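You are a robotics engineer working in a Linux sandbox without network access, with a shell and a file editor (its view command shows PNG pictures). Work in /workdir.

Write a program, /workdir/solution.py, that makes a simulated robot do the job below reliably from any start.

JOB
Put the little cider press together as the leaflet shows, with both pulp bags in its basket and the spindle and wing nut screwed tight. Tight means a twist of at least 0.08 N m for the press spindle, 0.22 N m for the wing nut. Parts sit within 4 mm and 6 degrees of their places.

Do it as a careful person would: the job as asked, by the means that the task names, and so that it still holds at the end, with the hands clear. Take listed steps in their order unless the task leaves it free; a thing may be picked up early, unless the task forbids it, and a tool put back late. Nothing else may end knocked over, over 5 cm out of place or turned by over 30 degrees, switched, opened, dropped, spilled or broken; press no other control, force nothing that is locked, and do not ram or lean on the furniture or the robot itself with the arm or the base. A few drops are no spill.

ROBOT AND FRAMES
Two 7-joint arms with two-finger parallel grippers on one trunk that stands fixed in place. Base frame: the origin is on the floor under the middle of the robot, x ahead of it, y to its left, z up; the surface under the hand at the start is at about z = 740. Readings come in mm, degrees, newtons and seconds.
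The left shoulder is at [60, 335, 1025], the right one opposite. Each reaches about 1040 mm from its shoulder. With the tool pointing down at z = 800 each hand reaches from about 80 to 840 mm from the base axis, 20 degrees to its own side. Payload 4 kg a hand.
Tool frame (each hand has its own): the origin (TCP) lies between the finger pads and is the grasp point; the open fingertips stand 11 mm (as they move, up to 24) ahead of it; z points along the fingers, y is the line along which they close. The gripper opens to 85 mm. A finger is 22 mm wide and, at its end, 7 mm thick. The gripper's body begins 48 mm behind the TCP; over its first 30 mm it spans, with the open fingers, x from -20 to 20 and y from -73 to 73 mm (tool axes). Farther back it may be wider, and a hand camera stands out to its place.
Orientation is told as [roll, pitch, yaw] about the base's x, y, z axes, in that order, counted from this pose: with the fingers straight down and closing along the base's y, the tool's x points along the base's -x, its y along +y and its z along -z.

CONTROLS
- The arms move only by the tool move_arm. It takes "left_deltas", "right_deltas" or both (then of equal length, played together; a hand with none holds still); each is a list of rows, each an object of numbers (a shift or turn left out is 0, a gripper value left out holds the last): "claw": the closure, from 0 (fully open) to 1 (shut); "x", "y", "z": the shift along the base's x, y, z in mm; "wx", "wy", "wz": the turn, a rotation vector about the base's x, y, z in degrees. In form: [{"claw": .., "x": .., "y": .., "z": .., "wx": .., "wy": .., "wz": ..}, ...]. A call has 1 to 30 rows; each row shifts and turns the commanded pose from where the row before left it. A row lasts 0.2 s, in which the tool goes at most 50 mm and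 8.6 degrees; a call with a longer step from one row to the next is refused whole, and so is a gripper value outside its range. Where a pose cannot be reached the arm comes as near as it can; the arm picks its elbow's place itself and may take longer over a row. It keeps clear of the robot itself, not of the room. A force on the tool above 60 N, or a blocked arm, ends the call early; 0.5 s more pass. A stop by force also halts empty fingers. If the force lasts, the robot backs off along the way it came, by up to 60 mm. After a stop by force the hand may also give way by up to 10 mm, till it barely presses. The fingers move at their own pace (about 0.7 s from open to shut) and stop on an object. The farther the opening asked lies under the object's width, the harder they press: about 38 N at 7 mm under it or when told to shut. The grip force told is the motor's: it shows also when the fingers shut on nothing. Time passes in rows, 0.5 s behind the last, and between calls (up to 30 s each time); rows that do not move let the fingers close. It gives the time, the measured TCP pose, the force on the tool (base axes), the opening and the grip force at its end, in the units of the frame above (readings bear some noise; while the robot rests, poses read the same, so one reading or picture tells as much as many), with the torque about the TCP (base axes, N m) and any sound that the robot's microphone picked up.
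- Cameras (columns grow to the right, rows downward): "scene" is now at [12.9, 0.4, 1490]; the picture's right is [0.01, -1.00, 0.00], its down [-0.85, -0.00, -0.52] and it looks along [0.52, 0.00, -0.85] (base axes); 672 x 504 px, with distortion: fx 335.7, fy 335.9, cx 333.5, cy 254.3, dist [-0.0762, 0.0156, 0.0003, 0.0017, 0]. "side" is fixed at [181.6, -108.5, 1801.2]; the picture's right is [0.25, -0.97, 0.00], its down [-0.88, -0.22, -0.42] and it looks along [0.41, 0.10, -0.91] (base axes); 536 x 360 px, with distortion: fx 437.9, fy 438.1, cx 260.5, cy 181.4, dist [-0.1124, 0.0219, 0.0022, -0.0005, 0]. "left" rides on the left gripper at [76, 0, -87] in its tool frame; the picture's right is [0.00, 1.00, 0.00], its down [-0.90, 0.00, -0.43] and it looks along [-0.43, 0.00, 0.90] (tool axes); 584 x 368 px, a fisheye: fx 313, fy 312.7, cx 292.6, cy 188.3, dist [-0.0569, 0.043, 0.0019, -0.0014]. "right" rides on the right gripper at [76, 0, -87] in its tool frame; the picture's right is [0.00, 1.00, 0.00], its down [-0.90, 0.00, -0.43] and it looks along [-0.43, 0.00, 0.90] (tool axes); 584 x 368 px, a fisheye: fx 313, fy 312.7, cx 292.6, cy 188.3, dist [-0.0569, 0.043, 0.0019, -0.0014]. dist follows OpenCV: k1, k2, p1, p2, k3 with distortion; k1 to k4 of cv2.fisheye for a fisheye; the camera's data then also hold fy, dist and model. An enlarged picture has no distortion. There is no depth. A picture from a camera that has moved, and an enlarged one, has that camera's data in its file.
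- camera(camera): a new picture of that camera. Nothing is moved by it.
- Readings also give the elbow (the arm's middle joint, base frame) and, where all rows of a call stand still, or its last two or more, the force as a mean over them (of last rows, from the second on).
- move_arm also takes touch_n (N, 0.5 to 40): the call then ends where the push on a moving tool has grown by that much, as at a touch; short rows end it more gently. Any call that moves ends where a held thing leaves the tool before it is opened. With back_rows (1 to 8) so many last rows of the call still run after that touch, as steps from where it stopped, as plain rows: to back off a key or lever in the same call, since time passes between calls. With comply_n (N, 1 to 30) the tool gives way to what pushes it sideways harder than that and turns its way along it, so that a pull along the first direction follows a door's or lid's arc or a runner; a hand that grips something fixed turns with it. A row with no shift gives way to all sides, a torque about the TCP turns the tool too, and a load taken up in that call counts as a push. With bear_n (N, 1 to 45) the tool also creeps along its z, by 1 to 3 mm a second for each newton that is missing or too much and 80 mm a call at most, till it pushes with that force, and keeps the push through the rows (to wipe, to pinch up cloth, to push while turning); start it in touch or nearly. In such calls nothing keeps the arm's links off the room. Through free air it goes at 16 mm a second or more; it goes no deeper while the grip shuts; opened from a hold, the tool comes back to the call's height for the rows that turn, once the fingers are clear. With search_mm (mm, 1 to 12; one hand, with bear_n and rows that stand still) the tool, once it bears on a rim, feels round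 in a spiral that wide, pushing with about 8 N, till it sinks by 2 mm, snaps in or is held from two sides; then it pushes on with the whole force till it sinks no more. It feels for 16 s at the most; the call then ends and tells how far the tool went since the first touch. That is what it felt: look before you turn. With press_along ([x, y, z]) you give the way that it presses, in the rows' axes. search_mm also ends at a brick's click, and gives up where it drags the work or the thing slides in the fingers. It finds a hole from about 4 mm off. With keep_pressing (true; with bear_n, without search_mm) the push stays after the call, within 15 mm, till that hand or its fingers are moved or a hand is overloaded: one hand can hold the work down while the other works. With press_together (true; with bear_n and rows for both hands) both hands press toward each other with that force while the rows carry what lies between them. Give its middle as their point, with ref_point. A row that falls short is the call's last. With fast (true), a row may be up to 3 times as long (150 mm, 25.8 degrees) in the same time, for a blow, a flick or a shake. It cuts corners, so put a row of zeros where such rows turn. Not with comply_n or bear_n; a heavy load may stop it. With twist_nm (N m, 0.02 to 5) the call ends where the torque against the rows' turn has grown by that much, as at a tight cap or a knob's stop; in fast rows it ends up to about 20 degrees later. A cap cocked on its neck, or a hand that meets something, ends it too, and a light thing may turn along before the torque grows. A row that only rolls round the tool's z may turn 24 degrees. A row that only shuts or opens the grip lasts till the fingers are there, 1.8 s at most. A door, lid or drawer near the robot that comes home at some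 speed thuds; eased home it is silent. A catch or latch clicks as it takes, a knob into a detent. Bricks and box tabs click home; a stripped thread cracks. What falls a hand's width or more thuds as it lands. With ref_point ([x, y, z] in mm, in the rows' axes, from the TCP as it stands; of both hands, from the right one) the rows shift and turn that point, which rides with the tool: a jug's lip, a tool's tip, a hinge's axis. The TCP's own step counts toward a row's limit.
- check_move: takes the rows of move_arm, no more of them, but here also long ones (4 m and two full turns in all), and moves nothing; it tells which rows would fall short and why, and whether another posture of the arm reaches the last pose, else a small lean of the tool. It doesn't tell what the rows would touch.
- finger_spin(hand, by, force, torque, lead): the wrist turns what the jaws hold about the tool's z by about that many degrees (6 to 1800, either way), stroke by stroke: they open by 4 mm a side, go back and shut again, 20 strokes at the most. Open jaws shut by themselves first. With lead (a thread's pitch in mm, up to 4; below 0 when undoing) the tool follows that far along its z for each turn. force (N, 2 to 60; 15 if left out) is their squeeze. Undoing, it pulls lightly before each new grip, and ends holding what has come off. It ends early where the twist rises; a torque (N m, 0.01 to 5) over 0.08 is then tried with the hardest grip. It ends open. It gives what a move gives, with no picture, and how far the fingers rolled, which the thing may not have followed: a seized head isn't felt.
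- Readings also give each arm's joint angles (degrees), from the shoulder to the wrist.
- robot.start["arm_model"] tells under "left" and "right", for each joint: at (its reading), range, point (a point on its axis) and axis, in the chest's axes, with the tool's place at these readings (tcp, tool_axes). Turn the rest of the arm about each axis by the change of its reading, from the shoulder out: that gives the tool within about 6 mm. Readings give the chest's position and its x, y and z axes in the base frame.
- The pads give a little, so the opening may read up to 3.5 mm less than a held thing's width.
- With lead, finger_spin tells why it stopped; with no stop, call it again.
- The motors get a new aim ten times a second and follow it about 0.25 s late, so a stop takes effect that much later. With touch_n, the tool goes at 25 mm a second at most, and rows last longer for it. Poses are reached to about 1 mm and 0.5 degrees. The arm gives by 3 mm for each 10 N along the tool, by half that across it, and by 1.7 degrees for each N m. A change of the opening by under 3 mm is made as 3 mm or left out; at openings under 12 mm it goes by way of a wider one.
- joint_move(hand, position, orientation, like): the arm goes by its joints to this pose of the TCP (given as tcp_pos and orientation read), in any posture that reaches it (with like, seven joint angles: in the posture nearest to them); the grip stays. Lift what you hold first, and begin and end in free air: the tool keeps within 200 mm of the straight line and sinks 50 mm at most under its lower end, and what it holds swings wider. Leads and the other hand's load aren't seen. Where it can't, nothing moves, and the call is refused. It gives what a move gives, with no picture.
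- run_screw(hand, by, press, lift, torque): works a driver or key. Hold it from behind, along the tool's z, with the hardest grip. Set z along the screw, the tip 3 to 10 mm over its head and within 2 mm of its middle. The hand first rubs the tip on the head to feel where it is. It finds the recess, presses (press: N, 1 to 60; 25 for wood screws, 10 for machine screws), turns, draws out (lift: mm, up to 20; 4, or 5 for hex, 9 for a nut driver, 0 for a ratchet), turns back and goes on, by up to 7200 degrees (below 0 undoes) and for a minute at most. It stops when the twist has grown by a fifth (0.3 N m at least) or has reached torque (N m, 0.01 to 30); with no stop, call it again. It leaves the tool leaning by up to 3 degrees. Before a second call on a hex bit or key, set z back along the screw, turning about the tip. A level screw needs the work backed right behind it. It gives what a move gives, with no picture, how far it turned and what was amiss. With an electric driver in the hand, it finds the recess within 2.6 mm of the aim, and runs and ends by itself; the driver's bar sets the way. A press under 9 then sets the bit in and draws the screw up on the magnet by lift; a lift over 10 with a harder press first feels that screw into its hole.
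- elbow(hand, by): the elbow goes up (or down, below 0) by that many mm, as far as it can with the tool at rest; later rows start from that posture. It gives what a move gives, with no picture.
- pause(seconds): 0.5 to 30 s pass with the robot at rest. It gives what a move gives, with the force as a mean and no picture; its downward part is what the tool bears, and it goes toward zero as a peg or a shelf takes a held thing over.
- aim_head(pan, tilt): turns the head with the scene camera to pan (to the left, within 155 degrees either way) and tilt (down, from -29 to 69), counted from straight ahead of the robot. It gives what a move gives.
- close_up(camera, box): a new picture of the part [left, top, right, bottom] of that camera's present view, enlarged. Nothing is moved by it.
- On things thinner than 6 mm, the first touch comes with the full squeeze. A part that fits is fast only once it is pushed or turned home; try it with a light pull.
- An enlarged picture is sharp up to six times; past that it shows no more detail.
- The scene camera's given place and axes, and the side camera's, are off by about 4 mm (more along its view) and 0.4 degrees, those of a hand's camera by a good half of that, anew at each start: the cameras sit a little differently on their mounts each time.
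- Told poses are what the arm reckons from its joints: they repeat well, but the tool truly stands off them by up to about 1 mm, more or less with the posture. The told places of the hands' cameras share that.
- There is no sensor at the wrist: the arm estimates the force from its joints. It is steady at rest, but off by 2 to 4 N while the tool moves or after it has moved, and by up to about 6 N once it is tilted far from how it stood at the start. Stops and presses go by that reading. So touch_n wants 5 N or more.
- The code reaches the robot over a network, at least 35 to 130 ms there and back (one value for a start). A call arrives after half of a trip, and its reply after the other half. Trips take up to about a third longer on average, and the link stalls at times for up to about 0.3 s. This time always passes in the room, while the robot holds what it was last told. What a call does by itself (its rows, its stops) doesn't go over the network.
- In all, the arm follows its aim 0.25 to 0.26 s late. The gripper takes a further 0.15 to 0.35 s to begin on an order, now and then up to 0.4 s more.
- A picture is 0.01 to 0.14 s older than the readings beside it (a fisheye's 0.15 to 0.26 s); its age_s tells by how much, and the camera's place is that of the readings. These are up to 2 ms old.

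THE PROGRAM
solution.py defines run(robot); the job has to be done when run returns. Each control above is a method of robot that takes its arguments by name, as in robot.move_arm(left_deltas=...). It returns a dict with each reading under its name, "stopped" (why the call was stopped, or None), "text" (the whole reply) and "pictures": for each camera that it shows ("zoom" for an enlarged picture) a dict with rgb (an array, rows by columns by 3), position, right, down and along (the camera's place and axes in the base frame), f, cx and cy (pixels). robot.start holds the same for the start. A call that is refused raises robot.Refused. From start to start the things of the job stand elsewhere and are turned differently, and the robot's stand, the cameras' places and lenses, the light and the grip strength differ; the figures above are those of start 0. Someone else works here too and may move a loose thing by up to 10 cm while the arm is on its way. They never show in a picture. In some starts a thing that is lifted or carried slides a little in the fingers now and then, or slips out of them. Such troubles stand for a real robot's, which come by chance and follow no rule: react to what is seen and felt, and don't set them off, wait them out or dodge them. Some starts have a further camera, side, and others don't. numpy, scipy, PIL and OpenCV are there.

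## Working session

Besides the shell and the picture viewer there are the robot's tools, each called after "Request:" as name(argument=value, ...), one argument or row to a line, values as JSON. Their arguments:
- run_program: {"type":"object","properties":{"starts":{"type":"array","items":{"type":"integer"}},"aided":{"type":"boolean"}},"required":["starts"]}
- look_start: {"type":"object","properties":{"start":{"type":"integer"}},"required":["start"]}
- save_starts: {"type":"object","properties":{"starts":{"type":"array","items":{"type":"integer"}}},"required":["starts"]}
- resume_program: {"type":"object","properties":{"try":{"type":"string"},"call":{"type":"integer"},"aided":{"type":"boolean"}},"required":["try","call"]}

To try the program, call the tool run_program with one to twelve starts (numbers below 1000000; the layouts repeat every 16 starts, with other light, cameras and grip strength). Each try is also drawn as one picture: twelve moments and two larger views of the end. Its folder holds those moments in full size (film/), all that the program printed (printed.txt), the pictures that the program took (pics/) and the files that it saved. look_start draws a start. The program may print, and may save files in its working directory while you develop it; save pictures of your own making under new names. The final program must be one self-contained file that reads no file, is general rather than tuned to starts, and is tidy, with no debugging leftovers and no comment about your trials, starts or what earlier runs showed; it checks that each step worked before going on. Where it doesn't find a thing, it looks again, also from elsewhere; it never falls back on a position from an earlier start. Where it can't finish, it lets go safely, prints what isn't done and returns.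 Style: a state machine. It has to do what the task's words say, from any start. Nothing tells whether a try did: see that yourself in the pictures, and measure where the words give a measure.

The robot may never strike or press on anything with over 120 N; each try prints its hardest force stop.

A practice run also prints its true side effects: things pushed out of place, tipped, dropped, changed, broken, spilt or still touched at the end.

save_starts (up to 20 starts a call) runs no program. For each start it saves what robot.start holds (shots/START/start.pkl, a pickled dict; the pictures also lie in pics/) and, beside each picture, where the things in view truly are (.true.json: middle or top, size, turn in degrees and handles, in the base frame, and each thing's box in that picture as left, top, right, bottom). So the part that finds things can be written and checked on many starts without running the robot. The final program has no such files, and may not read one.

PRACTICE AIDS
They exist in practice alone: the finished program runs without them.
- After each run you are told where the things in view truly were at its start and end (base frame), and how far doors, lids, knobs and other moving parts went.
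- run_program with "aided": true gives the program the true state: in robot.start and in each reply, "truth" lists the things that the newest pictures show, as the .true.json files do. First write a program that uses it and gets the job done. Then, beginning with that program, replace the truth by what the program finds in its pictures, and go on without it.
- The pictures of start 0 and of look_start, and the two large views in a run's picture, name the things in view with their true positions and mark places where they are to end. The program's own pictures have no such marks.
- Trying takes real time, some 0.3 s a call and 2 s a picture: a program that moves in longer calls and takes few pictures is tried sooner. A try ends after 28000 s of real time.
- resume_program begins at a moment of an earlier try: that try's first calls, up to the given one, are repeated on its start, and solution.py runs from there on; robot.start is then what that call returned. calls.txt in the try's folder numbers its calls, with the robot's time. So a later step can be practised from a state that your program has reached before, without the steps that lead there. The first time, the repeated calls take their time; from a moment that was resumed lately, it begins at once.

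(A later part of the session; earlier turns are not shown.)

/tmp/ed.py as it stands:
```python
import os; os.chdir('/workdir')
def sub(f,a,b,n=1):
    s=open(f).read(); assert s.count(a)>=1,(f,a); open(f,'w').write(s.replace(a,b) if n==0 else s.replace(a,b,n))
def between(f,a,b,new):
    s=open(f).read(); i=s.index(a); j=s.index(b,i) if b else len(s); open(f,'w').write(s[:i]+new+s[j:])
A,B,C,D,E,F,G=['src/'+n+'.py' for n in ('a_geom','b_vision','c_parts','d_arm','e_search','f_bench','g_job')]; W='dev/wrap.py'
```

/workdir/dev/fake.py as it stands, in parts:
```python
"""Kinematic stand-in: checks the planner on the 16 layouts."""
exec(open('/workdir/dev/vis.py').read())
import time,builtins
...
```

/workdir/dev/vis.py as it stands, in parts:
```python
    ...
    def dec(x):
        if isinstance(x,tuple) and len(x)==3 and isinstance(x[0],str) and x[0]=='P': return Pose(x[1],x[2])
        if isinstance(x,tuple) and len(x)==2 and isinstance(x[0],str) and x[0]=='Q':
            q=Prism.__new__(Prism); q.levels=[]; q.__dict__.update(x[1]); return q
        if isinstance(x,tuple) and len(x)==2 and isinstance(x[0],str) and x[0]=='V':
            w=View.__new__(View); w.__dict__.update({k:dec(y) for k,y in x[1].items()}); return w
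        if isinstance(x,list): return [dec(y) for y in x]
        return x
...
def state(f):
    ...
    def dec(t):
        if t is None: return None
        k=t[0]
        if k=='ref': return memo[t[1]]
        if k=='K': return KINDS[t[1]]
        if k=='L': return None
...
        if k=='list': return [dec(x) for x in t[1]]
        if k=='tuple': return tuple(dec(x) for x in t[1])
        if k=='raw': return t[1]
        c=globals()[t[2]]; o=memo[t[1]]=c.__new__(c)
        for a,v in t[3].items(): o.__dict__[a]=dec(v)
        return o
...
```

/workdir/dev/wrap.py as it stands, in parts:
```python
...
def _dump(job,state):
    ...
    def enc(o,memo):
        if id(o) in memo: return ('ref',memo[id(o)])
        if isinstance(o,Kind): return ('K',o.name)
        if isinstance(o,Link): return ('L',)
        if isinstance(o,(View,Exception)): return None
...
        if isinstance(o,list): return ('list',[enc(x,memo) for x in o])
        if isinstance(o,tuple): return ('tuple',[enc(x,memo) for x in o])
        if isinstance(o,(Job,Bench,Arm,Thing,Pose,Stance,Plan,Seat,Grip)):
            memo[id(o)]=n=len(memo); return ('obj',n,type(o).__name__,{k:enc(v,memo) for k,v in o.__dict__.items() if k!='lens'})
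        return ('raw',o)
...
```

Request:
run_program(
  starts=[16,18,19,22,23,72,17,36,26,21,27,31],
  aided=true,
)

```text
start 16: the program crashed; ended at 421 s after 148 calls; force stops 0; side effects: cp spindle is still touched; picture: runs/035_start16/film.png
truly, at the start (base frame, mm): cider press pan middle [533.0, -9.0, 767.0], turned -172.0 degrees; oak stave middle [466.0, 335.0, 805.0], turned -90.0 degrees; oak stave middle [466.0, 285.0, 805.0], turned -90.0 degrees; oak stave middle [466.0, 235.0, 805.0], turned -90.0 degrees; oak stave middle [466.0, 185.0, 805.0], turned -90.0 degrees; oak stave middle [521.0, 335.0, 805.0], turned -90.0 degrees; oak stave middle [521.0, 285.0, 805.0], turned -90.0 degrees; oak stave middle [521.0, 235.0, 805.0], turned -90.0 degrees; oak stave middle [521.0, 185.0, 805.0], turned -90.0 degrees; basket hoop middle [703.0, 282.0, 749.0], turned 2.0 degrees; pulp bag middle [735.0, -206.0, 792.0], turned -134.0 degrees; half round board middle [675.0, -489.0, 753.0], turned -102.0 degrees; pressing block middle [785.0, -353.0, 752.0], turned 101.0 degrees; pulp bag middle [732.0, -28.0, 792.0], turned -151.0 degrees; half round board middle [452.0, -209.0, 753.0], turned -155.0 degrees; pressing block middle [600.0, -198.0, 752.0], turned 102.0 degrees
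truly, at the end (base frame, mm): cider press pan middle [533.0, -9.0, 767.0], turned -172.0 degrees; oak stave middle [466.0, 335.0, 805.0], turned -90.0 degrees; oak stave middle [466.0, 285.0, 805.0], turned -90.0 degrees; oak stave middle [466.0, 235.0, 805.0], turned -90.0 degrees; oak stave middle [466.0, 185.0, 805.0], turned -90.0 degrees; oak stave middle [521.0, 335.0, 805.0], turned -90.0 degrees; oak stave middle [521.0, 285.0, 805.0], turned -90.0 degrees; oak stave middle [521.0, 235.0, 805.0], turned -90.0 degrees; oak stave middle [521.0, 185.0, 805.0], turned -90.0 degrees; basket hoop middle [703.0, 282.0, 749.0], turned 2.0 degrees; pulp bag middle [559.0, -17.0, 828.0], turned 9.0 degrees; half round board middle [675.0, -489.0, 753.0], turned -102.0 degrees; pressing block middle [785.0, -353.0, 752.0], turned 101.0 degrees; pulp bag middle [732.0, -28.0, 792.0], turned -151.0 degrees; half round board middle [452.0, -209.0, 753.0], turned -155.0 degrees; pressing block middle [600.0, -198.0, 752.0], turned 102.0 degrees
#39 pan mode 5317 1
Traceback (most recent call last):
  File "solution.py", line 2235, in run
    raise RuntimeError('experiment over')
RuntimeError: experiment over

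start 18: the program crashed; ended at 141 s after 62 calls; force stops 0; side effects: none; picture: runs/035_start18/film.png
truly, at the start (base frame, mm): cider press pan middle [701.0, 79.0, 767.0], turned 82.0 degrees; oak stave middle [516.0, 385.0, 805.0], turned -90.0 degrees; oak stave middle [516.0, 335.0, 805.0], turned -90.0 degrees; oak stave middle [516.0, 285.0, 805.0], turned -90.0 degrees; oak stave middle [516.0, 235.0, 805.0], turned -90.0 degrees; oak stave middle [571.0, 385.0, 805.0], turned -90.0 degrees; oak stave middle [571.0, 335.0, 805.0], turned -90.0 degrees; oak stave middle [571.0, 285.0, 805.0], turned -90.0 degrees; oak stave middle [571.0, 235.0, 805.0], turned -90.0 degrees; basket hoop middle [695.0, 393.0, 749.0], turned -97.0 degrees; pulp bag middle [834.0, -113.0, 792.0], turned 175.0 degrees; half round board middle [721.0, -110.0, 753.0], turned -72.0 degrees; pressing block middle [715.0, -342.0, 752.0], turned 45.0 degrees; pulp bag middle [704.0, -425.0, 792.0], turned -73.0 degrees; half round board middle [530.0, -320.0, 753.0], turned 65.0 degrees; pressing block middle [639.0, -182.0, 752.0], turned 84.0 degrees
truly, at the end (base frame, mm): cider press pan middle [657.0, 84.0, 767.0], turned 82.0 degrees; oak stave middle [516.0, 385.0, 805.0], turned -90.0 degrees; oak stave middle [516.0, 335.0, 805.0], turned -90.0 degrees; oak stave middle [516.0, 285.0, 805.0], turned -90.0 degrees; oak stave middle [516.0, 235.0, 805.0], turned -90.0 degrees; oak stave middle [571.0, 385.0, 805.0], turned -90.0 degrees; oak stave middle [571.0, 335.0, 805.0], turned -90.0 degrees; oak stave middle [571.0, 285.0, 805.0], turned -90.0 degrees; oak stave middle [571.0, 235.0, 805.0], turned -90.0 degrees; basket hoop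 middle [695.0, 393.0, 749.0], turned -97.0 degrees; pulp bag middle [834.0, -113.0, 792.0], turned 175.0 degrees; half round board middle [721.0, -110.0, 753.0], turned -72.0 degrees; pressing block middle [715.0, -342.0, 752.0], turned 45.0 degrees; pulp bag middle [730.0, -490.0, 757.0], turned 28.0 degrees; half round board middle [530.0, -320.0, 753.0], turned 65.0 degrees; pressing block middle [639.0, -182.0, 752.0], turned 84.0 degrees
#55 pan mode 4714 0
Traceback (most recent call last):
  File "solution.py", line 2234, in run
    else: righting(job,1 if n%4 else -1)
          ~~~~~~~~^^^^^^^^^^^^^^^^^^^^^^
  File "solution.py", line 2202, in righting
    arm=job.builder; stave=B.spare(STAVE)[0]; job.survey()
                                              ~~~~~~~~~~^^
  File "solution.py", line 2131, in w
    _dump(self,st); P=self.plan
    ~~~~~^^^^^^^^^
  File "solution.py", line 2053, in _dump
    _pk.dump((state.name,enc(job,{})),open('st%04d_%s.pk'%(_n['calls'],state.name),'wb'))
    ~~~~~~~~^^^^^^^^^^^^^^^^^^^^^^^^^^^^^^^^^^^^^^^^^^^^^^^^^^^^^^^^^^^^^^^^^^^^^^^^^^^^^
_pickle.PicklingError: Can't pickle <class '<run_path>.Kind'>: import of module '<run_path>' failed

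start 19: the program crashed; ended at 98 s after 45 calls; force stops 0; side effects: none; picture: runs/035_start19/film.png
truly, at the start (base frame, mm): cider press pan middle [501.0, 102.0, 767.0], turned 165.0 degrees; oak stave middle [415.0, 435.0, 805.0], turned -90.0 degrees; oak stave middle [415.0, 385.0, 805.0], turned -90.0 degrees; oak stave middle [415.0, 335.0, 805.0], turned -90.0 degrees; oak stave middle [415.0, 285.0, 805.0], turned -90.0 degrees; oak stave middle [470.0, 435.0, 805.0], turned -90.0 degrees; oak stave middle [470.0, 385.0, 805.0], turned -90.0 degrees; oak stave middle [470.0, 335.0, 805.0], turned -90.0 degrees; oak stave middle [470.0, 285.0, 805.0], turned -90.0 degrees; basket hoop middle [626.0, 478.0, 749.0], turned 7.0 degrees; pulp bag middle [783.0, -140.0, 792.0], turned 146.0 degrees; half round board middle [421.0, -377.0, 753.0], turned 80.0 degrees; pressing block middle [693.0, -288.0, 752.0], turned 68.0 degrees; pulp bag middle [649.0, -117.0, 792.0], turned -29.0 degrees; half round board middle [470.0, -273.0, 753.0], turned -135.0 degrees; pressing block middle [598.0, -300.0, 752.0], turned -55.0 degrees
truly, at the end (base frame, mm): cider press pan middle [501.0, 102.0, 767.0], turned 165.0 degrees; oak stave middle [415.0, 435.0, 805.0], turned -90.0 degrees; oak stave middle [415.0, 385.0, 805.0], turned -90.0 degrees; oak stave middle [415.0, 335.0, 805.0], turned -90.0 degrees; oak stave middle [415.0, 285.0, 805.0], turned -90.0 degrees; oak stave middle [470.0, 435.0, 805.0], turned -90.0 degrees; oak stave middle [470.0, 385.0, 805.0], turned -90.0 degrees; oak stave middle [470.0, 335.0, 805.0], turned -90.0 degrees; oak stave middle [470.0, 285.0, 805.0], turned -90.0 degrees; basket hoop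 middle [626.0, 478.0, 749.0], turned 7.0 degrees; pulp bag middle [785.0, -141.0, 792.0], turned 148.0 degrees; half round board middle [421.0, -377.0, 753.0], turned 80.0 degrees; pressing block middle [693.0, -288.0, 752.0], turned 68.0 degrees; pulp bag middle [712.0, -136.0, 757.0], turned -107.0 degrees; half round board middle [470.0, -273.0, 753.0], turned -135.0 degrees; pressing block middle [598.0, -300.0, 752.0], turned -55.0 degrees
#39 pan mode 4206 0
Traceback (most recent call last):
  File "solution.py", line 2234, in run
    else: righting(job,1 if n%4 else -1)
          ~~~~~~~~^^^^^^^^^^^^^^^^^^^^^^
  File "solution.py", line 2202, in righting
    arm=job.builder; stave=B.spare(STAVE)[0]; job.survey()
                                              ~~~~~~~~~~^^
  File "solution.py", line 2131, in w
    _dump(self,st); P=self.plan
    ~~~~~^^^^^^^^^
  File "solution.py", line 2053, in _dump
    _pk.dump((state.name,enc(job,{})),open('st%04d_%s.pk'%(_n['calls'],state.name),'wb'))
    ~~~~~~~~^^^^^^^^^^^^^^^^^^^^^^^^^^^^^^^^^^^^^^^^^^^^^^^^^^^^^^^^^^^^^^^^^^^^^^^^^^^^^
_pickle.PicklingError: Can't pickle <class '<run_path>.Kind'>: import of module '<run_path>' failed

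start 22: the program crashed; ended at 399 s after 147 calls; force stops 0; side effects: cp spindle is still touched; picture: runs/035_start22/film.png
truly, at the start (base frame, mm): cider press pan middle [604.0, 163.0, 767.0], turned 95.0 degrees; oak stave middle [466.0, 485.0, 805.0], turned -90.0 degrees; oak stave middle [466.0, 435.0, 805.0], turned -90.0 degrees; oak stave middle [466.0, 385.0, 805.0], turned -90.0 degrees; oak stave middle [466.0, 335.0, 805.0], turned -90.0 degrees; oak stave middle [521.0, 485.0, 805.0], turned -90.0 degrees; oak stave middle [521.0, 435.0, 805.0], turned -90.0 degrees; oak stave middle [521.0, 385.0, 805.0], turned -90.0 degrees; oak stave middle [521.0, 335.0, 805.0], turned -90.0 degrees; basket hoop middle [722.0, 420.0, 749.0], turned -98.0 degrees; pulp bag middle [740.0, -6.0, 792.0], turned 27.0 degrees; half round board middle [628.0, -57.0, 753.0], turned -123.0 degrees; pressing block middle [523.0, -21.0, 752.0], turned 97.0 degrees; pulp bag middle [466.0, -261.0, 792.0], turned -41.0 degrees; half round board middle [440.0, -77.0, 753.0], turned 90.0 degrees; pressing block middle [444.0, -146.0, 752.0], turned 21.0 degrees
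truly, at the end (base frame, mm): cider press pan middle [604.0, 163.0, 767.0], turned 95.0 degrees; oak stave middle [466.0, 485.0, 805.0], turned -90.0 degrees; oak stave middle [466.0, 435.0, 805.0], turned -90.0 degrees; oak stave middle [466.0, 385.0, 805.0], turned -90.0 degrees; oak stave middle [466.0, 335.0, 805.0], turned -90.0 degrees; oak stave middle [521.0, 485.0, 805.0], turned -90.0 degrees; oak stave middle [521.0, 435.0, 805.0], turned -90.0 degrees; oak stave middle [521.0, 385.0, 805.0], turned -90.0 degrees; oak stave middle [521.0, 335.0, 805.0], turned -90.0 degrees; basket hoop middle [722.0, 420.0, 749.0], turned -98.0 degrees; pulp bag middle [740.0, -6.0, 792.0], turned 27.0 degrees; half round board middle [628.0, -57.0, 753.0], turned -123.0 degrees; pressing block middle [523.0, -21.0, 752.0], turned 97.0 degrees; pulp bag middle [595.0, 137.0, 828.0], turned -85.0 degrees; half round board middle [440.0, -77.0, 753.0], turned 90.0 degrees; pressing block middle [444.0, -146.0, 752.0], turned 21.0 degrees
#41 pan mode 4097 1
Traceback (most recent call last):
  File "solution.py", line 2235, in run
    raise RuntimeError('experiment over')
RuntimeError: experiment over

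start 23: the program crashed; ended at 133 s after 62 calls; force stops 0; side effects: none; picture: runs/035_start23/film.png
truly, at the start (base frame, mm): cider press pan middle [671.0, 78.0, 767.0], turned 1.0 degrees; oak stave middle [466.0, 385.0, 805.0], turned -90.0 degrees; oak stave middle [466.0, 335.0, 805.0], turned -90.0 degrees; oak stave middle [466.0, 285.0, 805.0], turned -90.0 degrees; oak stave middle [466.0, 235.0, 805.0], turned -90.0 degrees; oak stave middle [521.0, 385.0, 805.0], turned -90.0 degrees; oak stave middle [521.0, 335.0, 805.0], turned -90.0 degrees; oak stave middle [521.0, 285.0, 805.0], turned -90.0 degrees; oak stave middle [521.0, 235.0, 805.0], turned -90.0 degrees; basket hoop middle [658.0, 348.0, 749.0], turned 27.0 degrees; pulp bag middle [726.0, -123.0, 792.0], turned 116.0 degrees; half round board middle [484.0, -154.0, 753.0], turned -1.0 degrees; pressing block middle [656.0, -400.0, 752.0], turned 132.0 degrees; pulp bag middle [464.0, -335.0, 792.0], turned -176.0 degrees; half round board middle [464.0, -23.0, 753.0], turned 166.0 degrees; pressing block middle [715.0, -268.0, 752.0], turned 123.0 degrees
truly, at the end (base frame, mm): cider press pan middle [643.0, 74.0, 767.0], turned 2.0 degrees; oak stave middle [466.0, 385.0, 805.0], turned -90.0 degrees; oak stave middle [466.0, 335.0, 805.0], turned -90.0 degrees; oak stave middle [466.0, 285.0, 805.0], turned -90.0 degrees; oak stave middle [466.0, 235.0, 805.0], turned -90.0 degrees; oak stave middle [521.0, 385.0, 805.0], turned -90.0 degrees; oak stave middle [521.0, 335.0, 805.0], turned -90.0 degrees; oak stave middle [521.0, 285.0, 805.0], turned -90.0 degrees; oak stave middle [521.0, 235.0, 805.0], turned -90.0 degrees; basket hoop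 middle [658.0, 348.0, 749.0], turned 27.0 degrees; pulp bag middle [756.0, -185.0, 758.0], turned 9.0 degrees; half round board middle [484.0, -154.0, 753.0], turned -1.0 degrees; pressing block middle [656.0, -400.0, 752.0], turned 132.0 degrees; pulp bag middle [464.0, -335.0, 792.0], turned -176.0 degrees; half round board middle [464.0, -23.0, 753.0], turned 166.0 degrees; pressing block middle [715.0, -268.0, 752.0], turned 123.0 degrees
#55 pan mode 4328 0
Traceback (most recent call last):
  File "solution.py", line 2234, in run
    else: righting(job,1 if n%4 else -1)
          ~~~~~~~~^^^^^^^^^^^^^^^^^^^^^^
  File "solution.py", line 2202, in righting
    arm=job.builder; stave=B.spare(STAVE)[0]; job.survey()
                                              ~~~~~~~~~~^^
  File "solution.py", line 2131, in w
    _dump(self,st); P=self.plan
    ~~~~~^^^^^^^^^
  File "solution.py", line 2053, in _dump
    _pk.dump((state.name,enc(job,{})),open('st%04d_%s.pk'%(_n['calls'],state.name),'wb'))
    ~~~~~~~~^^^^^^^^^^^^^^^^^^^^^^^^^^^^^^^^^^^^^^^^^^^^^^^^^^^^^^^^^^^^^^^^^^^^^^^^^^^^^
_pickle.PicklingError: Can't pickle <class '<run_path>.Kind'>: import of module '<run_path>' failed

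start 72: the program crashed; ended at 83 s after 44 calls; force stops 0; side effects: none; picture: runs/035_start72/film.png
truly, at the start (base frame, mm): cider press pan middle [585.0, 92.0, 767.0], turned -16.0 degrees; oak stave middle [465.0, 435.0, 805.0], turned -90.0 degrees; oak stave middle [465.0, 385.0, 805.0], turned -90.0 degrees; oak stave middle [465.0, 335.0, 805.0], turned -90.0 degrees; oak stave middle [465.0, 285.0, 805.0], turned -90.0 degrees; oak stave middle [520.0, 435.0, 805.0], turned -90.0 degrees; oak stave middle [520.0, 385.0, 805.0], turned -90.0 degrees; oak stave middle [520.0, 335.0, 805.0], turned -90.0 degrees; oak stave middle [520.0, 285.0, 805.0], turned -90.0 degrees; basket hoop middle [712.0, 432.0, 749.0], turned -67.0 degrees; pulp bag middle [547.0, -92.0, 792.0], turned 107.0 degrees; half round board middle [609.0, -274.0, 753.0], turned -80.0 degrees; pressing block middle [564.0, -185.0, 752.0], turned -55.0 degrees; pulp bag middle [463.0, -268.0, 792.0], turned -55.0 degrees; half round board middle [471.0, -170.0, 753.0], turned -90.0 degrees; pressing block middle [450.0, -392.0, 752.0], turned -169.0 degrees
truly, at the end (base frame, mm): cider press pan middle [585.0, 92.0, 767.0], turned -16.0 degrees; oak stave middle [465.0, 435.0, 805.0], turned -90.0 degrees; oak stave middle [465.0, 385.0, 805.0], turned -90.0 degrees; oak stave middle [465.0, 335.0, 805.0], turned -90.0 degrees; oak stave middle [465.0, 285.0, 805.0], turned -90.0 degrees; oak stave middle [520.0, 435.0, 805.0], turned -90.0 degrees; oak stave middle [520.0, 385.0, 805.0], turned -90.0 degrees; oak stave middle [520.0, 335.0, 805.0], turned -90.0 degrees; oak stave middle [520.0, 285.0, 805.0], turned -90.0 degrees; basket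 hoop middle [712.0, 432.0, 749.0], turned -67.0 degrees; pulp bag middle [547.0, -92.0, 792.0], turned 107.0 degrees; half round board middle [609.0, -274.0, 753.0], turned -80.0 degrees; pressing block middle [564.0, -185.0, 752.0], turned -55.0 degrees; pulp bag middle [412.0, -210.0, 758.0], turned -138.0 degrees; half round board middle [475.0, -163.0, 753.0], turned -93.0 degrees; pressing block middle [450.0, -392.0, 752.0], turned -169.0 degrees
#38 pan mode 4060 0
Traceback (most recent call last):
  File "solution.py", line 2234, in run
    else: righting(job,1 if n%4 else -1)
          ~~~~~~~~^^^^^^^^^^^^^^^^^^^^^^
  File "solution.py", line 2202, in righting
    arm=job.builder; stave=B.spare(STAVE)[0]; job.survey()
                                              ~~~~~~~~~~^^
  File "solution.py", line 2131, in w
    _dump(self,st); P=self.plan
    ~~~~~^^^^^^^^^
  File "solution.py", line 2053, in _dump
    _pk.dump((state.name,enc(job,{})),open('st%04d_%s.pk'%(_n['calls'],state.name),'wb'))
    ~~~~~~~~^^^^^^^^^^^^^^^^^^^^^^^^^^^^^^^^^^^^^^^^^^^^^^^^^^^^^^^^^^^^^^^^^^^^^^^^^^^^^
_pickle.PicklingError: Can't pickle <class '<run_path>.Kind'>: import of module '<run_path>' failed

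start 17: the program crashed; ended at 92 s after 45 calls; force stops 0; side effects: none; picture: runs/035_start17/film.png
truly, at the start (base frame, mm): cider press pan middle [501.0, 170.0, 767.0], turned -92.0 degrees; oak stave middle [416.0, 485.0, 805.0], turned -90.0 degrees; oak stave middle [416.0, 435.0, 805.0], turned -90.0 degrees; oak stave middle [416.0, 385.0, 805.0], turned -90.0 degrees; oak stave middle [416.0, 335.0, 805.0], turned -90.0 degrees; oak stave middle [471.0, 485.0, 805.0], turned -90.0 degrees; oak stave middle [471.0, 435.0, 805.0], turned -90.0 degrees; oak stave middle [471.0, 385.0, 805.0], turned -90.0 degrees; oak stave middle [471.0, 335.0, 805.0], turned -90.0 degrees; basket hoop middle [658.0, 445.0, 749.0], turned 171.0 degrees; pulp bag middle [662.0, 91.0, 792.0], turned 8.0 degrees; half round board middle [597.0, -298.0, 753.0], turned 49.0 degrees; pressing block middle [448.0, -201.0, 752.0], turned 91.0 degrees; pulp bag middle [638.0, -57.0, 792.0], turned 150.0 degrees; half round board middle [501.0, 17.0, 753.0], turned -79.0 degrees; pressing block middle [402.0, -11.0, 752.0], turned 76.0 degrees
truly, at the end (base frame, mm): cider press pan middle [501.0, 170.0, 767.0], turned -92.0 degrees; oak stave middle [416.0, 485.0, 805.0], turned -90.0 degrees; oak stave middle [416.0, 435.0, 805.0], turned -90.0 degrees; oak stave middle [416.0, 385.0, 805.0], turned -90.0 degrees; oak stave middle [416.0, 335.0, 805.0], turned -90.0 degrees; oak stave middle [471.0, 485.0, 805.0], turned -90.0 degrees; oak stave middle [471.0, 435.0, 805.0], turned -90.0 degrees; oak stave middle [471.0, 385.0, 805.0], turned -90.0 degrees; oak stave middle [471.0, 335.0, 805.0], turned -90.0 degrees; basket hoop middle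 [658.0, 445.0, 749.0], turned 171.0 degrees; pulp bag middle [714.0, 117.0, 757.0], turned -66.0 degrees; half round board middle [597.0, -298.0, 753.0], turned 49.0 degrees; pressing block middle [448.0, -201.0, 752.0], turned 91.0 degrees; pulp bag middle [638.0, -57.0, 792.0], turned 150.0 degrees; half round board middle [501.0, 17.0, 753.0], turned -79.0 degrees; pressing block middle [402.0, -11.0, 752.0], turned 76.0 degrees
#39 pan mode 4578 0
Traceback (most recent call last):
  File "solution.py", line 2234, in run
    else: righting(job,1 if n%4 else -1)
          ~~~~~~~~^^^^^^^^^^^^^^^^^^^^^^
  File "solution.py", line 2202, in righting
    arm=job.builder; stave=B.spare(STAVE)[0]; job.survey()
                                              ~~~~~~~~~~^^
  File "solution.py", line 2131, in w
    _dump(self,st); P=self.plan
    ~~~~~^^^^^^^^^
  File "solution.py", line 2053, in _dump
    _pk.dump((state.name,enc(job,{})),open('st%04d_%s.pk'%(_n['calls'],state.name),'wb'))
    ~~~~~~~~^^^^^^^^^^^^^^^^^^^^^^^^^^^^^^^^^^^^^^^^^^^^^^^^^^^^^^^^^^^^^^^^^^^^^^^^^^^^^
_pickle.PicklingError: Can't pickle <class '<run_path>.Kind'>: import of module '<run_path>' failed

start 36: the program crashed; ended at 92 s after 46 calls; force stops 0; side effects: none; picture: runs/035_start36/film.png
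truly, at the start (base frame, mm): cider press pan middle [517.0, 124.0, 767.0], turned -175.0 degrees; oak stave middle [366.0, 435.0, 805.0], turned -90.0 degrees; oak stave middle [366.0, 385.0, 805.0], turned -90.0 degrees; oak stave middle [366.0, 335.0, 805.0], turned -90.0 degrees; oak stave middle [366.0, 285.0, 805.0], turned -90.0 degrees; oak stave middle [421.0, 435.0, 805.0], turned -90.0 degrees; oak stave middle [421.0, 385.0, 805.0], turned -90.0 degrees; oak stave middle [421.0, 335.0, 805.0], turned -90.0 degrees; oak stave middle [421.0, 285.0, 805.0], turned -90.0 degrees; basket hoop middle [641.0, 461.0, 749.0], turned 65.0 degrees; pulp bag middle [536.0, -80.0, 792.0], turned -20.0 degrees; half round board middle [339.0, -59.0, 753.0], turned -92.0 degrees; pressing block middle [365.0, 34.0, 752.0], turned 87.0 degrees; pulp bag middle [629.0, -382.0, 792.0], turned -69.0 degrees; half round board middle [357.0, -177.0, 753.0], turned -92.0 degrees; pressing block middle [491.0, -371.0, 752.0], turned -5.0 degrees
truly, at the end (base frame, mm): cider press pan middle [517.0, 124.0, 767.0], turned -175.0 degrees; oak stave middle [366.0, 435.0, 805.0], turned -90.0 degrees; oak stave middle [366.0, 385.0, 805.0], turned -90.0 degrees; oak stave middle [366.0, 335.0, 805.0], turned -90.0 degrees; oak stave middle [366.0, 285.0, 805.0], turned -90.0 degrees; oak stave middle [421.0, 435.0, 805.0], turned -90.0 degrees; oak stave middle [421.0, 385.0, 805.0], turned -90.0 degrees; oak stave middle [421.0, 335.0, 805.0], turned -90.0 degrees; oak stave middle [421.0, 285.0, 805.0], turned -90.0 degrees; basket hoop middle [641.0, 461.0, 749.0], turned 65.0 degrees; pulp bag middle [536.0, -80.0, 792.0], turned -20.0 degrees; half round board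 middle [339.0, -59.0, 753.0], turned -92.0 degrees; pressing block middle [365.0, 34.0, 752.0], turned 87.0 degrees; pulp bag middle [604.0, -318.0, 758.0], turned 111.0 degrees; half round board middle [357.0, -177.0, 753.0], turned -92.0 degrees; pressing block middle [491.0, -371.0, 752.0], turned -5.0 degrees
#40 pan mode 5104 0
Traceback (most recent call last):
  File "solution.py", line 2234, in run
    else: righting(job,1 if n%4 else -1)
          ~~~~~~~~^^^^^^^^^^^^^^^^^^^^^^
  File "solution.py", line 2202, in righting
    arm=job.builder; stave=B.spare(STAVE)[0]; job.survey()
                                              ~~~~~~~~~~^^
  File "solution.py", line 2131, in w
    _dump(self,st); P=self.plan
    ~~~~~^^^^^^^^^
  File "solution.py", line 2053, in _dump
    _pk.dump((state.name,enc(job,{})),open('st%04d_%s.pk'%(_n['calls'],state.name),'wb'))
    ~~~~~~~~^^^^^^^^^^^^^^^^^^^^^^^^^^^^^^^^^^^^^^^^^^^^^^^^^^^^^^^^^^^^^^^^^^^^^^^^^^^^^
_pickle.PicklingError: Can't pickle <class '<run_path>.Kind'>: import of module '<run_path>' failed

start 26: the program crashed; ended at 84 s after 45 calls; force stops 0; side effects: none; picture: runs/035_start26/film.png
truly, at the start (base frame, mm): cider press pan middle [494.0, 161.0, 767.0], turned 79.0 degrees; oak stave middle [416.0, 485.0, 805.0], turned -90.0 degrees; oak stave middle [416.0, 435.0, 805.0], turned -90.0 degrees; oak stave middle [416.0, 385.0, 805.0], turned -90.0 degrees; oak stave middle [416.0, 335.0, 805.0], turned -90.0 degrees; oak stave middle [471.0, 485.0, 805.0], turned -90.0 degrees; oak stave middle [471.0, 435.0, 805.0], turned -90.0 degrees; oak stave middle [471.0, 385.0, 805.0], turned -90.0 degrees; oak stave middle [471.0, 335.0, 805.0], turned -90.0 degrees; basket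 hoop middle [655.0, 489.0, 749.0], turned -127.0 degrees; pulp bag middle [687.0, 25.0, 792.0], turned 6.0 degrees; half round board middle [573.0, -92.0, 753.0], turned 43.0 degrees; pressing block middle [447.0, -205.0, 752.0], turned 74.0 degrees; pulp bag middle [335.0, -112.0, 792.0], turned 158.0 degrees; half round board middle [728.0, -145.0, 753.0], turned -160.0 degrees; pressing block middle [432.0, -44.0, 752.0], turned 2.0 degrees
truly, at the end (base frame, mm): cider press pan middle [494.0, 161.0, 767.0], turned 79.0 degrees; oak stave middle [416.0, 485.0, 805.0], turned -90.0 degrees; oak stave middle [416.0, 435.0, 805.0], turned -90.0 degrees; oak stave middle [416.0, 385.0, 805.0], turned -90.0 degrees; oak stave middle [416.0, 335.0, 805.0], turned -90.0 degrees; oak stave middle [471.0, 485.0, 805.0], turned -90.0 degrees; oak stave middle [471.0, 435.0, 805.0], turned -90.0 degrees; oak stave middle [471.0, 385.0, 805.0], turned -90.0 degrees; oak stave middle [471.0, 335.0, 805.0], turned -90.0 degrees; basket hoop middle [655.0, 489.0, 749.0], turned -127.0 degrees; pulp bag middle [687.0, 25.0, 792.0], turned 6.0 degrees; half round board middle [573.0, -92.0, 753.0], turned 43.0 degrees; pressing block middle [447.0, -205.0, 752.0], turned 74.0 degrees; pulp bag middle [182.0, 1.0, 98.0], turned -149.0 degrees; half round board middle [728.0, -145.0, 753.0], turned -160.0 degrees; pressing block middle [432.0, -44.0, 752.0], turned 2.0 degrees
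#39 pan mode 4738 0
Traceback (most recent call last):
  File "solution.py", line 2234, in run
    else: righting(job,1 if n%4 else -1)
          ~~~~~~~~^^^^^^^^^^^^^^^^^^^^^^
  File "solution.py", line 2202, in righting
    arm=job.builder; stave=B.spare(STAVE)[0]; job.survey()
                                              ~~~~~~~~~~^^
  File "solution.py", line 2131, in w
    _dump(self,st); P=self.plan
    ~~~~~^^^^^^^^^
  File "solution.py", line 2053, in _dump
    _pk.dump((state.name,enc(job,{})),open('st%04d_%s.pk'%(_n['calls'],state.name),'wb'))
    ~~~~~~~~^^^^^^^^^^^^^^^^^^^^^^^^^^^^^^^^^^^^^^^^^^^^^^^^^^^^^^^^^^^^^^^^^^^^^^^^^^^^^
_pickle.PicklingError: Can't pickle <class '<run_path>.Kind'>: import of module '<run_path>' failed

start 21: the program crashed; ended at 90 s after 45 calls; force stops 0; side effects: none; picture: runs/035_start21/film.png
truly, at the start (base frame, mm): cider press pan middle [485.0, 108.0, 767.0], turned -90.0 degrees; oak stave middle [366.0, 485.0, 805.0], turned -90.0 degrees; oak stave middle [366.0, 435.0, 805.0], turned -90.0 degrees; oak stave middle [366.0, 385.0, 805.0], turned -90.0 degrees; oak stave middle [366.0, 335.0, 805.0], turned -90.0 degrees; oak stave middle [421.0, 485.0, 805.0], turned -90.0 degrees; oak stave middle [421.0, 435.0, 805.0], turned -90.0 degrees; oak stave middle [421.0, 385.0, 805.0], turned -90.0 degrees; oak stave middle [421.0, 335.0, 805.0], turned -90.0 degrees; basket hoop middle [608.0, 456.0, 749.0], turned 94.0 degrees; pulp bag middle [571.0, -47.0, 792.0], turned 122.0 degrees; half round board middle [314.0, 166.0, 753.0], turned -6.0 degrees; pressing block middle [404.0, -135.0, 752.0], turned 99.0 degrees; pulp bag middle [441.0, -265.0, 792.0], turned -179.0 degrees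; half round board middle [618.0, -341.0, 753.0], turned 15.0 degrees; pressing block middle [674.0, -91.0, 752.0], turned -55.0 degrees
truly, at the end (base frame, mm): cider press pan middle [485.0, 108.0, 767.0], turned -90.0 degrees; oak stave middle [366.0, 485.0, 805.0], turned -90.0 degrees; oak stave middle [366.0, 435.0, 805.0], turned -90.0 degrees; oak stave middle [366.0, 385.0, 805.0], turned -90.0 degrees; oak stave middle [366.0, 335.0, 805.0], turned -90.0 degrees; oak stave middle [421.0, 485.0, 805.0], turned -90.0 degrees; oak stave middle [421.0, 435.0, 805.0], turned -90.0 degrees; oak stave middle [421.0, 385.0, 805.0], turned -90.0 degrees; oak stave middle [421.0, 335.0, 805.0], turned -90.0 degrees; basket hoop middle [608.0, 456.0, 749.0], turned 94.0 degrees; pulp bag middle [571.0, -47.0, 792.0], turned 122.0 degrees; half round board middle [314.0, 166.0, 753.0], turned -6.0 degrees; pressing block middle [404.0, -135.0, 752.0], turned 99.0 degrees; pulp bag middle [372.0, -283.0, 757.0], turned 106.0 degrees; half round board middle [618.0, -341.0, 753.0], turned 15.0 degrees; pressing block middle [674.0, -91.0, 752.0], turned -55.0 degrees
#39 pan mode 4974 0
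Traceback (most recent call last):
  File "solution.py", line 2234, in run
    else: righting(job,1 if n%4 else -1)
          ~~~~~~~~^^^^^^^^^^^^^^^^^^^^^^
  File "solution.py", line 2202, in righting
    arm=job.builder; stave=B.spare(STAVE)[0]; job.survey()
                                              ~~~~~~~~~~^^
  File "solution.py", line 2131, in w
    _dump(self,st); P=self.plan
    ~~~~~^^^^^^^^^
  File "solution.py", line 2053, in _dump
    _pk.dump((state.name,enc(job,{})),open('st%04d_%s.pk'%(_n['calls'],state.name),'wb'))
    ~~~~~~~~^^^^^^^^^^^^^^^^^^^^^^^^^^^^^^^^^^^^^^^^^^^^^^^^^^^^^^^^^^^^^^^^^^^^^^^^^^^^^
_pickle.PicklingError: Can't pickle <class '<run_path>.Kind'>: import of module '<run_path>' failed

start 27: the program crashed; ended at 99 s after 48 calls; force stops 0; side effects: none; picture: runs/035_start27/film.png
truly, at the start (base frame, mm): cider press pan middle [610.0, 199.0, 767.0], turned 115.0 degrees; oak stave middle [515.0, 535.0, 805.0], turned -90.0 degrees; oak stave middle [515.0, 485.0, 805.0], turned -90.0 degrees; oak stave middle [515.0, 435.0, 805.0], turned -90.0 degrees; oak stave middle [515.0, 385.0, 805.0], turned -90.0 degrees; oak stave middle [570.0, 535.0, 805.0], turned -90.0 degrees; oak stave middle [570.0, 485.0, 805.0], turned -90.0 degrees; oak stave middle [570.0, 435.0, 805.0], turned -90.0 degrees; oak stave middle [570.0, 385.0, 805.0], turned -90.0 degrees; basket hoop middle [735.0, 487.0, 749.0], turned -167.0 degrees; pulp bag middle [799.0, 138.0, 792.0], turned -145.0 degrees; half round board middle [471.0, -2.0, 753.0], turned 152.0 degrees; pressing block middle [466.0, -162.0, 752.0], turned 30.0 degrees; pulp bag middle [576.0, -37.0, 792.0], turned -117.0 degrees; half round board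 middle [511.0, -298.0, 753.0], turned -54.0 degrees; pressing block middle [709.0, -231.0, 752.0], turned 84.0 degrees
truly, at the end (base frame, mm): cider press pan middle [610.0, 199.0, 767.0], turned 115.0 degrees; oak stave middle [515.0, 535.0, 805.0], turned -90.0 degrees; oak stave middle [515.0, 485.0, 805.0], turned -90.0 degrees; oak stave middle [515.0, 435.0, 805.0], turned -90.0 degrees; oak stave middle [515.0, 385.0, 805.0], turned -90.0 degrees; oak stave middle [570.0, 535.0, 805.0], turned -90.0 degrees; oak stave middle [570.0, 485.0, 805.0], turned -90.0 degrees; oak stave middle [570.0, 435.0, 805.0], turned -90.0 degrees; oak stave middle [570.0, 385.0, 805.0], turned -90.0 degrees; basket hoop middle [735.0, 487.0, 749.0], turned -167.0 degrees; pulp bag middle [799.0, 138.0, 792.0], turned -145.0 degrees; half round board middle [471.0, -2.0, 753.0], turned 152.0 degrees; pressing block middle [466.0, -162.0, 752.0], turned 30.0 degrees; pulp bag middle [608.0, 24.0, 758.0], turned 63.0 degrees; half round board middle [511.0, -298.0, 753.0], turned -54.0 degrees; pressing block middle [709.0, -231.0, 752.0], turned 84.0 degrees
#42 pan mode 4940 0
Traceback (most recent call last):
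  File "solution.py", line 2234, in run
    else: righting(job,1 if n%4 else -1)
          ~~~~~~~~^^^^^^^^^^^^^^^^^^^^^^
  File "solution.py", line 2202, in righting
    arm=job.builder; stave=B.spare(STAVE)[0]; job.survey()
                                              ~~~~~~~~~~^^
  File "solution.py", line 2131, in w
    _dump(self,st); P=self.plan
    ~~~~~^^^^^^^^^
  File "solution.py", line 2053, in _dump
    _pk.dump((state.name,enc(job,{})),open('st%04d_%s.pk'%(_n['calls'],state.name),'wb'))
    ~~~~~~~~^^^^^^^^^^^^^^^^^^^^^^^^^^^^^^^^^^^^^^^^^^^^^^^^^^^^^^^^^^^^^^^^^^^^^^^^^^^^^
_pickle.PicklingError: Can't pickle <class '<run_path>.Kind'>: import of module '<run_path>' failed

start 31: the program crashed; ended at 93 s after 45 calls; force stops 0; side effects: none; picture: runs/035_start31/film.png
truly, at the start (base frame, mm): cider press pan middle [496.0, 189.0, 767.0], turned -1.0 degrees; oak stave middle [466.0, 485.0, 805.0], turned -90.0 degrees; oak stave middle [466.0, 435.0, 805.0], turned -90.0 degrees; oak stave middle [466.0, 385.0, 805.0], turned -90.0 degrees; oak stave middle [466.0, 335.0, 805.0], turned -90.0 degrees; oak stave middle [521.0, 485.0, 805.0], turned -90.0 degrees; oak stave middle [521.0, 435.0, 805.0], turned -90.0 degrees; oak stave middle [521.0, 385.0, 805.0], turned -90.0 degrees; oak stave middle [521.0, 335.0, 805.0], turned -90.0 degrees; basket hoop middle [671.0, 477.0, 749.0], turned 26.0 degrees; pulp bag middle [653.0, -107.0, 792.0], turned 166.0 degrees; half round board middle [699.0, 138.0, 753.0], turned 83.0 degrees; pressing block middle [587.0, -198.0, 752.0], turned 121.0 degrees; pulp bag middle [453.0, -183.0, 792.0], turned -147.0 degrees; half round board middle [644.0, -310.0, 753.0],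 turned -106.0 degrees; pressing block middle [553.0, 14.0, 752.0], turned -25.0 degrees
truly, at the end (base frame, mm): cider press pan middle [496.0, 189.0, 767.0], turned -1.0 degrees; oak stave middle [466.0, 485.0, 805.0], turned -90.0 degrees; oak stave middle [466.0, 435.0, 805.0], turned -90.0 degrees; oak stave middle [466.0, 385.0, 805.0], turned -90.0 degrees; oak stave middle [466.0, 335.0, 805.0], turned -90.0 degrees; oak stave middle [521.0, 485.0, 805.0], turned -90.0 degrees; oak stave middle [521.0, 435.0, 805.0], turned -90.0 degrees; oak stave middle [521.0, 385.0, 805.0], turned -90.0 degrees; oak stave middle [521.0, 335.0, 805.0], turned -90.0 degrees; basket hoop middle [671.0, 477.0, 749.0], turned 26.0 degrees; pulp bag middle [718.0, -135.0, 769.0], turned -95.0 degrees; half round board middle [699.0, 138.0, 753.0], turned 83.0 degrees; pressing block middle [587.0, -198.0, 752.0], turned 121.0 degrees; pulp bag middle [453.0, -183.0, 792.0], turned -147.0 degrees; half round board middle [644.0, -310.0, 753.0], turned -106.0 degrees; pressing block middle [553.0, 14.0, 752.0], turned -25.0 degrees
#39 pan mode 4632 0
Traceback (most recent call last):
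  File "solution.py", line 2234, in run
    else: righting(job,1 if n%4 else -1)
          ~~~~~~~~^^^^^^^^^^^^^^^^^^^^^^
  File "solution.py", line 2202, in righting
    arm=job.builder; stave=B.spare(STAVE)[0]; job.survey()
                                              ~~~~~~~~~~^^
  File "solution.py", line 2131, in w
    _dump(self,st); P=self.plan
    ~~~~~^^^^^^^^^
  File "solution.py", line 2053, in _dump
    _pk.dump((state.name,enc(job,{})),open('st%04d_%s.pk'%(_n['calls'],state.name),'wb'))
    ~~~~~~~~^^^^^^^^^^^^^^^^^^^^^^^^^^^^^^^^^^^^^^^^^^^^^^^^^^^^^^^^^^^^^^^^^^^^^^^^^^^^^
_pickle.PicklingError: Can't pickle <class '<run_path>.Kind'>: import of module '<run_path>' failed
```

```bash
cd /workdir; python3 - <<'EOF'
exec(open('/tmp/ed.py').read())
sub(W,"        if isinstance(o,list): return","        if isinstance(o,set): return ('set',[enc(x,memo) for x in o])\n        if isinstance(o,list): return")
sub(W,"        if k=='list': return","        if k=='set': return {dec(x) for x in t[1]}\n        if k=='list': return")
sub('dev/vis.py',"        if k=='list': return","        if k=='set': return {dec(x) for x in t[1]}\n        if k=='list': return")
EOF
for s in 16 22; do grep -n "DROP\|stop\[\|CHECK" runs/035_start$s/log.txt | tail -14 | cut -c1-170; done
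```

```text
2:      #4 stop[r] None FNone TNone z1060.0 ['taken']
10:      #29 stop[l] stopped in row 9 (left hand): the force on the too F[-0.6, 0.7, 2.6] T[-0.02, -0.07, 0.16] z799.8 
23:      #63 stop[l] stopped in row 7 (left hand): the force on the too F[-0.9, 0.7, -0.8] T[0.0, -0.17, 0.05] z950.0 
24:      #70 stop[l] stopped in row 4 (left hand): the force on the too F[0.4, -0.8, -1.6] T[-0.11, -0.38, 0.12] z947.3 
27:      #71 stop[l] None F[-1.8, -0.1, -0.8] T[0.03, -0.23, 0.11] z944.7 ['fingers rolled: 720.0', 'strokes: 6']
28:      #72 stop[l] None F[-0.8, 1.7, 0.9] T[-0.25, -0.11, 0.05] z942.0 ['fingers rolled: 720.0']
29:      #73 stop[l] None F[0.3, -0.2, -0.5] T[0.05, 0.13, 0.05] z939.7 ['fingers rolled: 720.0']
30:      #74 stop[l] the twist at the wrist rose to the torque asked fo F[-2.1, -0.2, 0.4] T[0.02, -0.3, 0.06] z939.8 ['fingers rolled: 2.0', 'stopped: the twist at the w
31:#75 t317 r435 CHECK 
39:      #101 stop[r] stopped in row 6 (right hand): the force on the to F[0.0, 3.4, -0.5] T[-0.61, 0.32, -0.08] z842.0 
46:#133 t407 r542 CHECK 
47:      #136 stop[l] stopped in row 3 (left hand): the force on the too F[-0.4, 2.6, 0.4] T[-0.41, -0.02, 0.03] z896.3 
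48:      #142 stop[l] stopped in row 3 (left hand): the force on the too F[-1.1, 1.9, 1.5] T[-0.29, -0.11, 0.15] z896.4 
49:      #148 stop[l] stopped in row 3 (left hand): the force on the too F[-0.1, 2.1, 1.6] T[-0.27, -0.04, 0.15] z896.4 
2:      #4 stop[r] None FNone TNone z1059.8 ['taken']
10:      #29 stop[l] stopped in row 7 (left hand): the force on the too F[1.7, -0.7, 2.0] T[0.35, 0.42, -0.09] z800.0 
23:      #65 stop[l] stopped in row 7 (left hand): the force on the too F[0.6, 0.2, -2.1] T[0.14, 0.11, -0.07] z950.5 
24:      #71 stop[l] stopped in row 4 (left hand): the force on the too F[3.6, -2.6, -3.6] T[0.21, 0.12, -0.07] z947.3 
27:      #72 stop[l] None F[0.5, -0.8, 0.1] T[-0.1, 0.1, -0.04] z944.5 ['fingers rolled: 720.0', 'strokes: 5']
28:      #73 stop[l] None F[1.9, -0.6, -0.7] T[0.15, 0.27, -0.16] z942.2 ['fingers rolled: 720.0']
29:      #74 stop[l] the twist at the wrist rose to the torque asked fo F[0.8, -1.8, -1.2] T[0.13, 0.11, -0.08] z939.9 ['fingers rolled: 680.0', 'stopped: the twist at th
30:#75 t296 r402 CHECK 
38:      #102 stop[r] stopped in row 6 (right hand): the force on the to F[0.8, -1.2, -2.5] T[0.25, 0.05, 0.04] z840.2 
45:#134 t386 r507 CHECK 
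46:      #138 stop[l] stopped in row 3 (left hand): the force on the too F[1.5, -2.3, -1.4] T[0.34, 0.27, -0.04] z896.1 
47:      #142 stop[l] stopped in row 4 (left hand): the force on the too F[-1.3, -2.3, 0.3] T[0.31, -0.28, -0.07] z894.5 
48:      #147 stop[l] stopped in row 4 (left hand): the force on the too F[1.7, -1.4, -1.2] T[0.11, 0.25, 0.02] z894.2 
```

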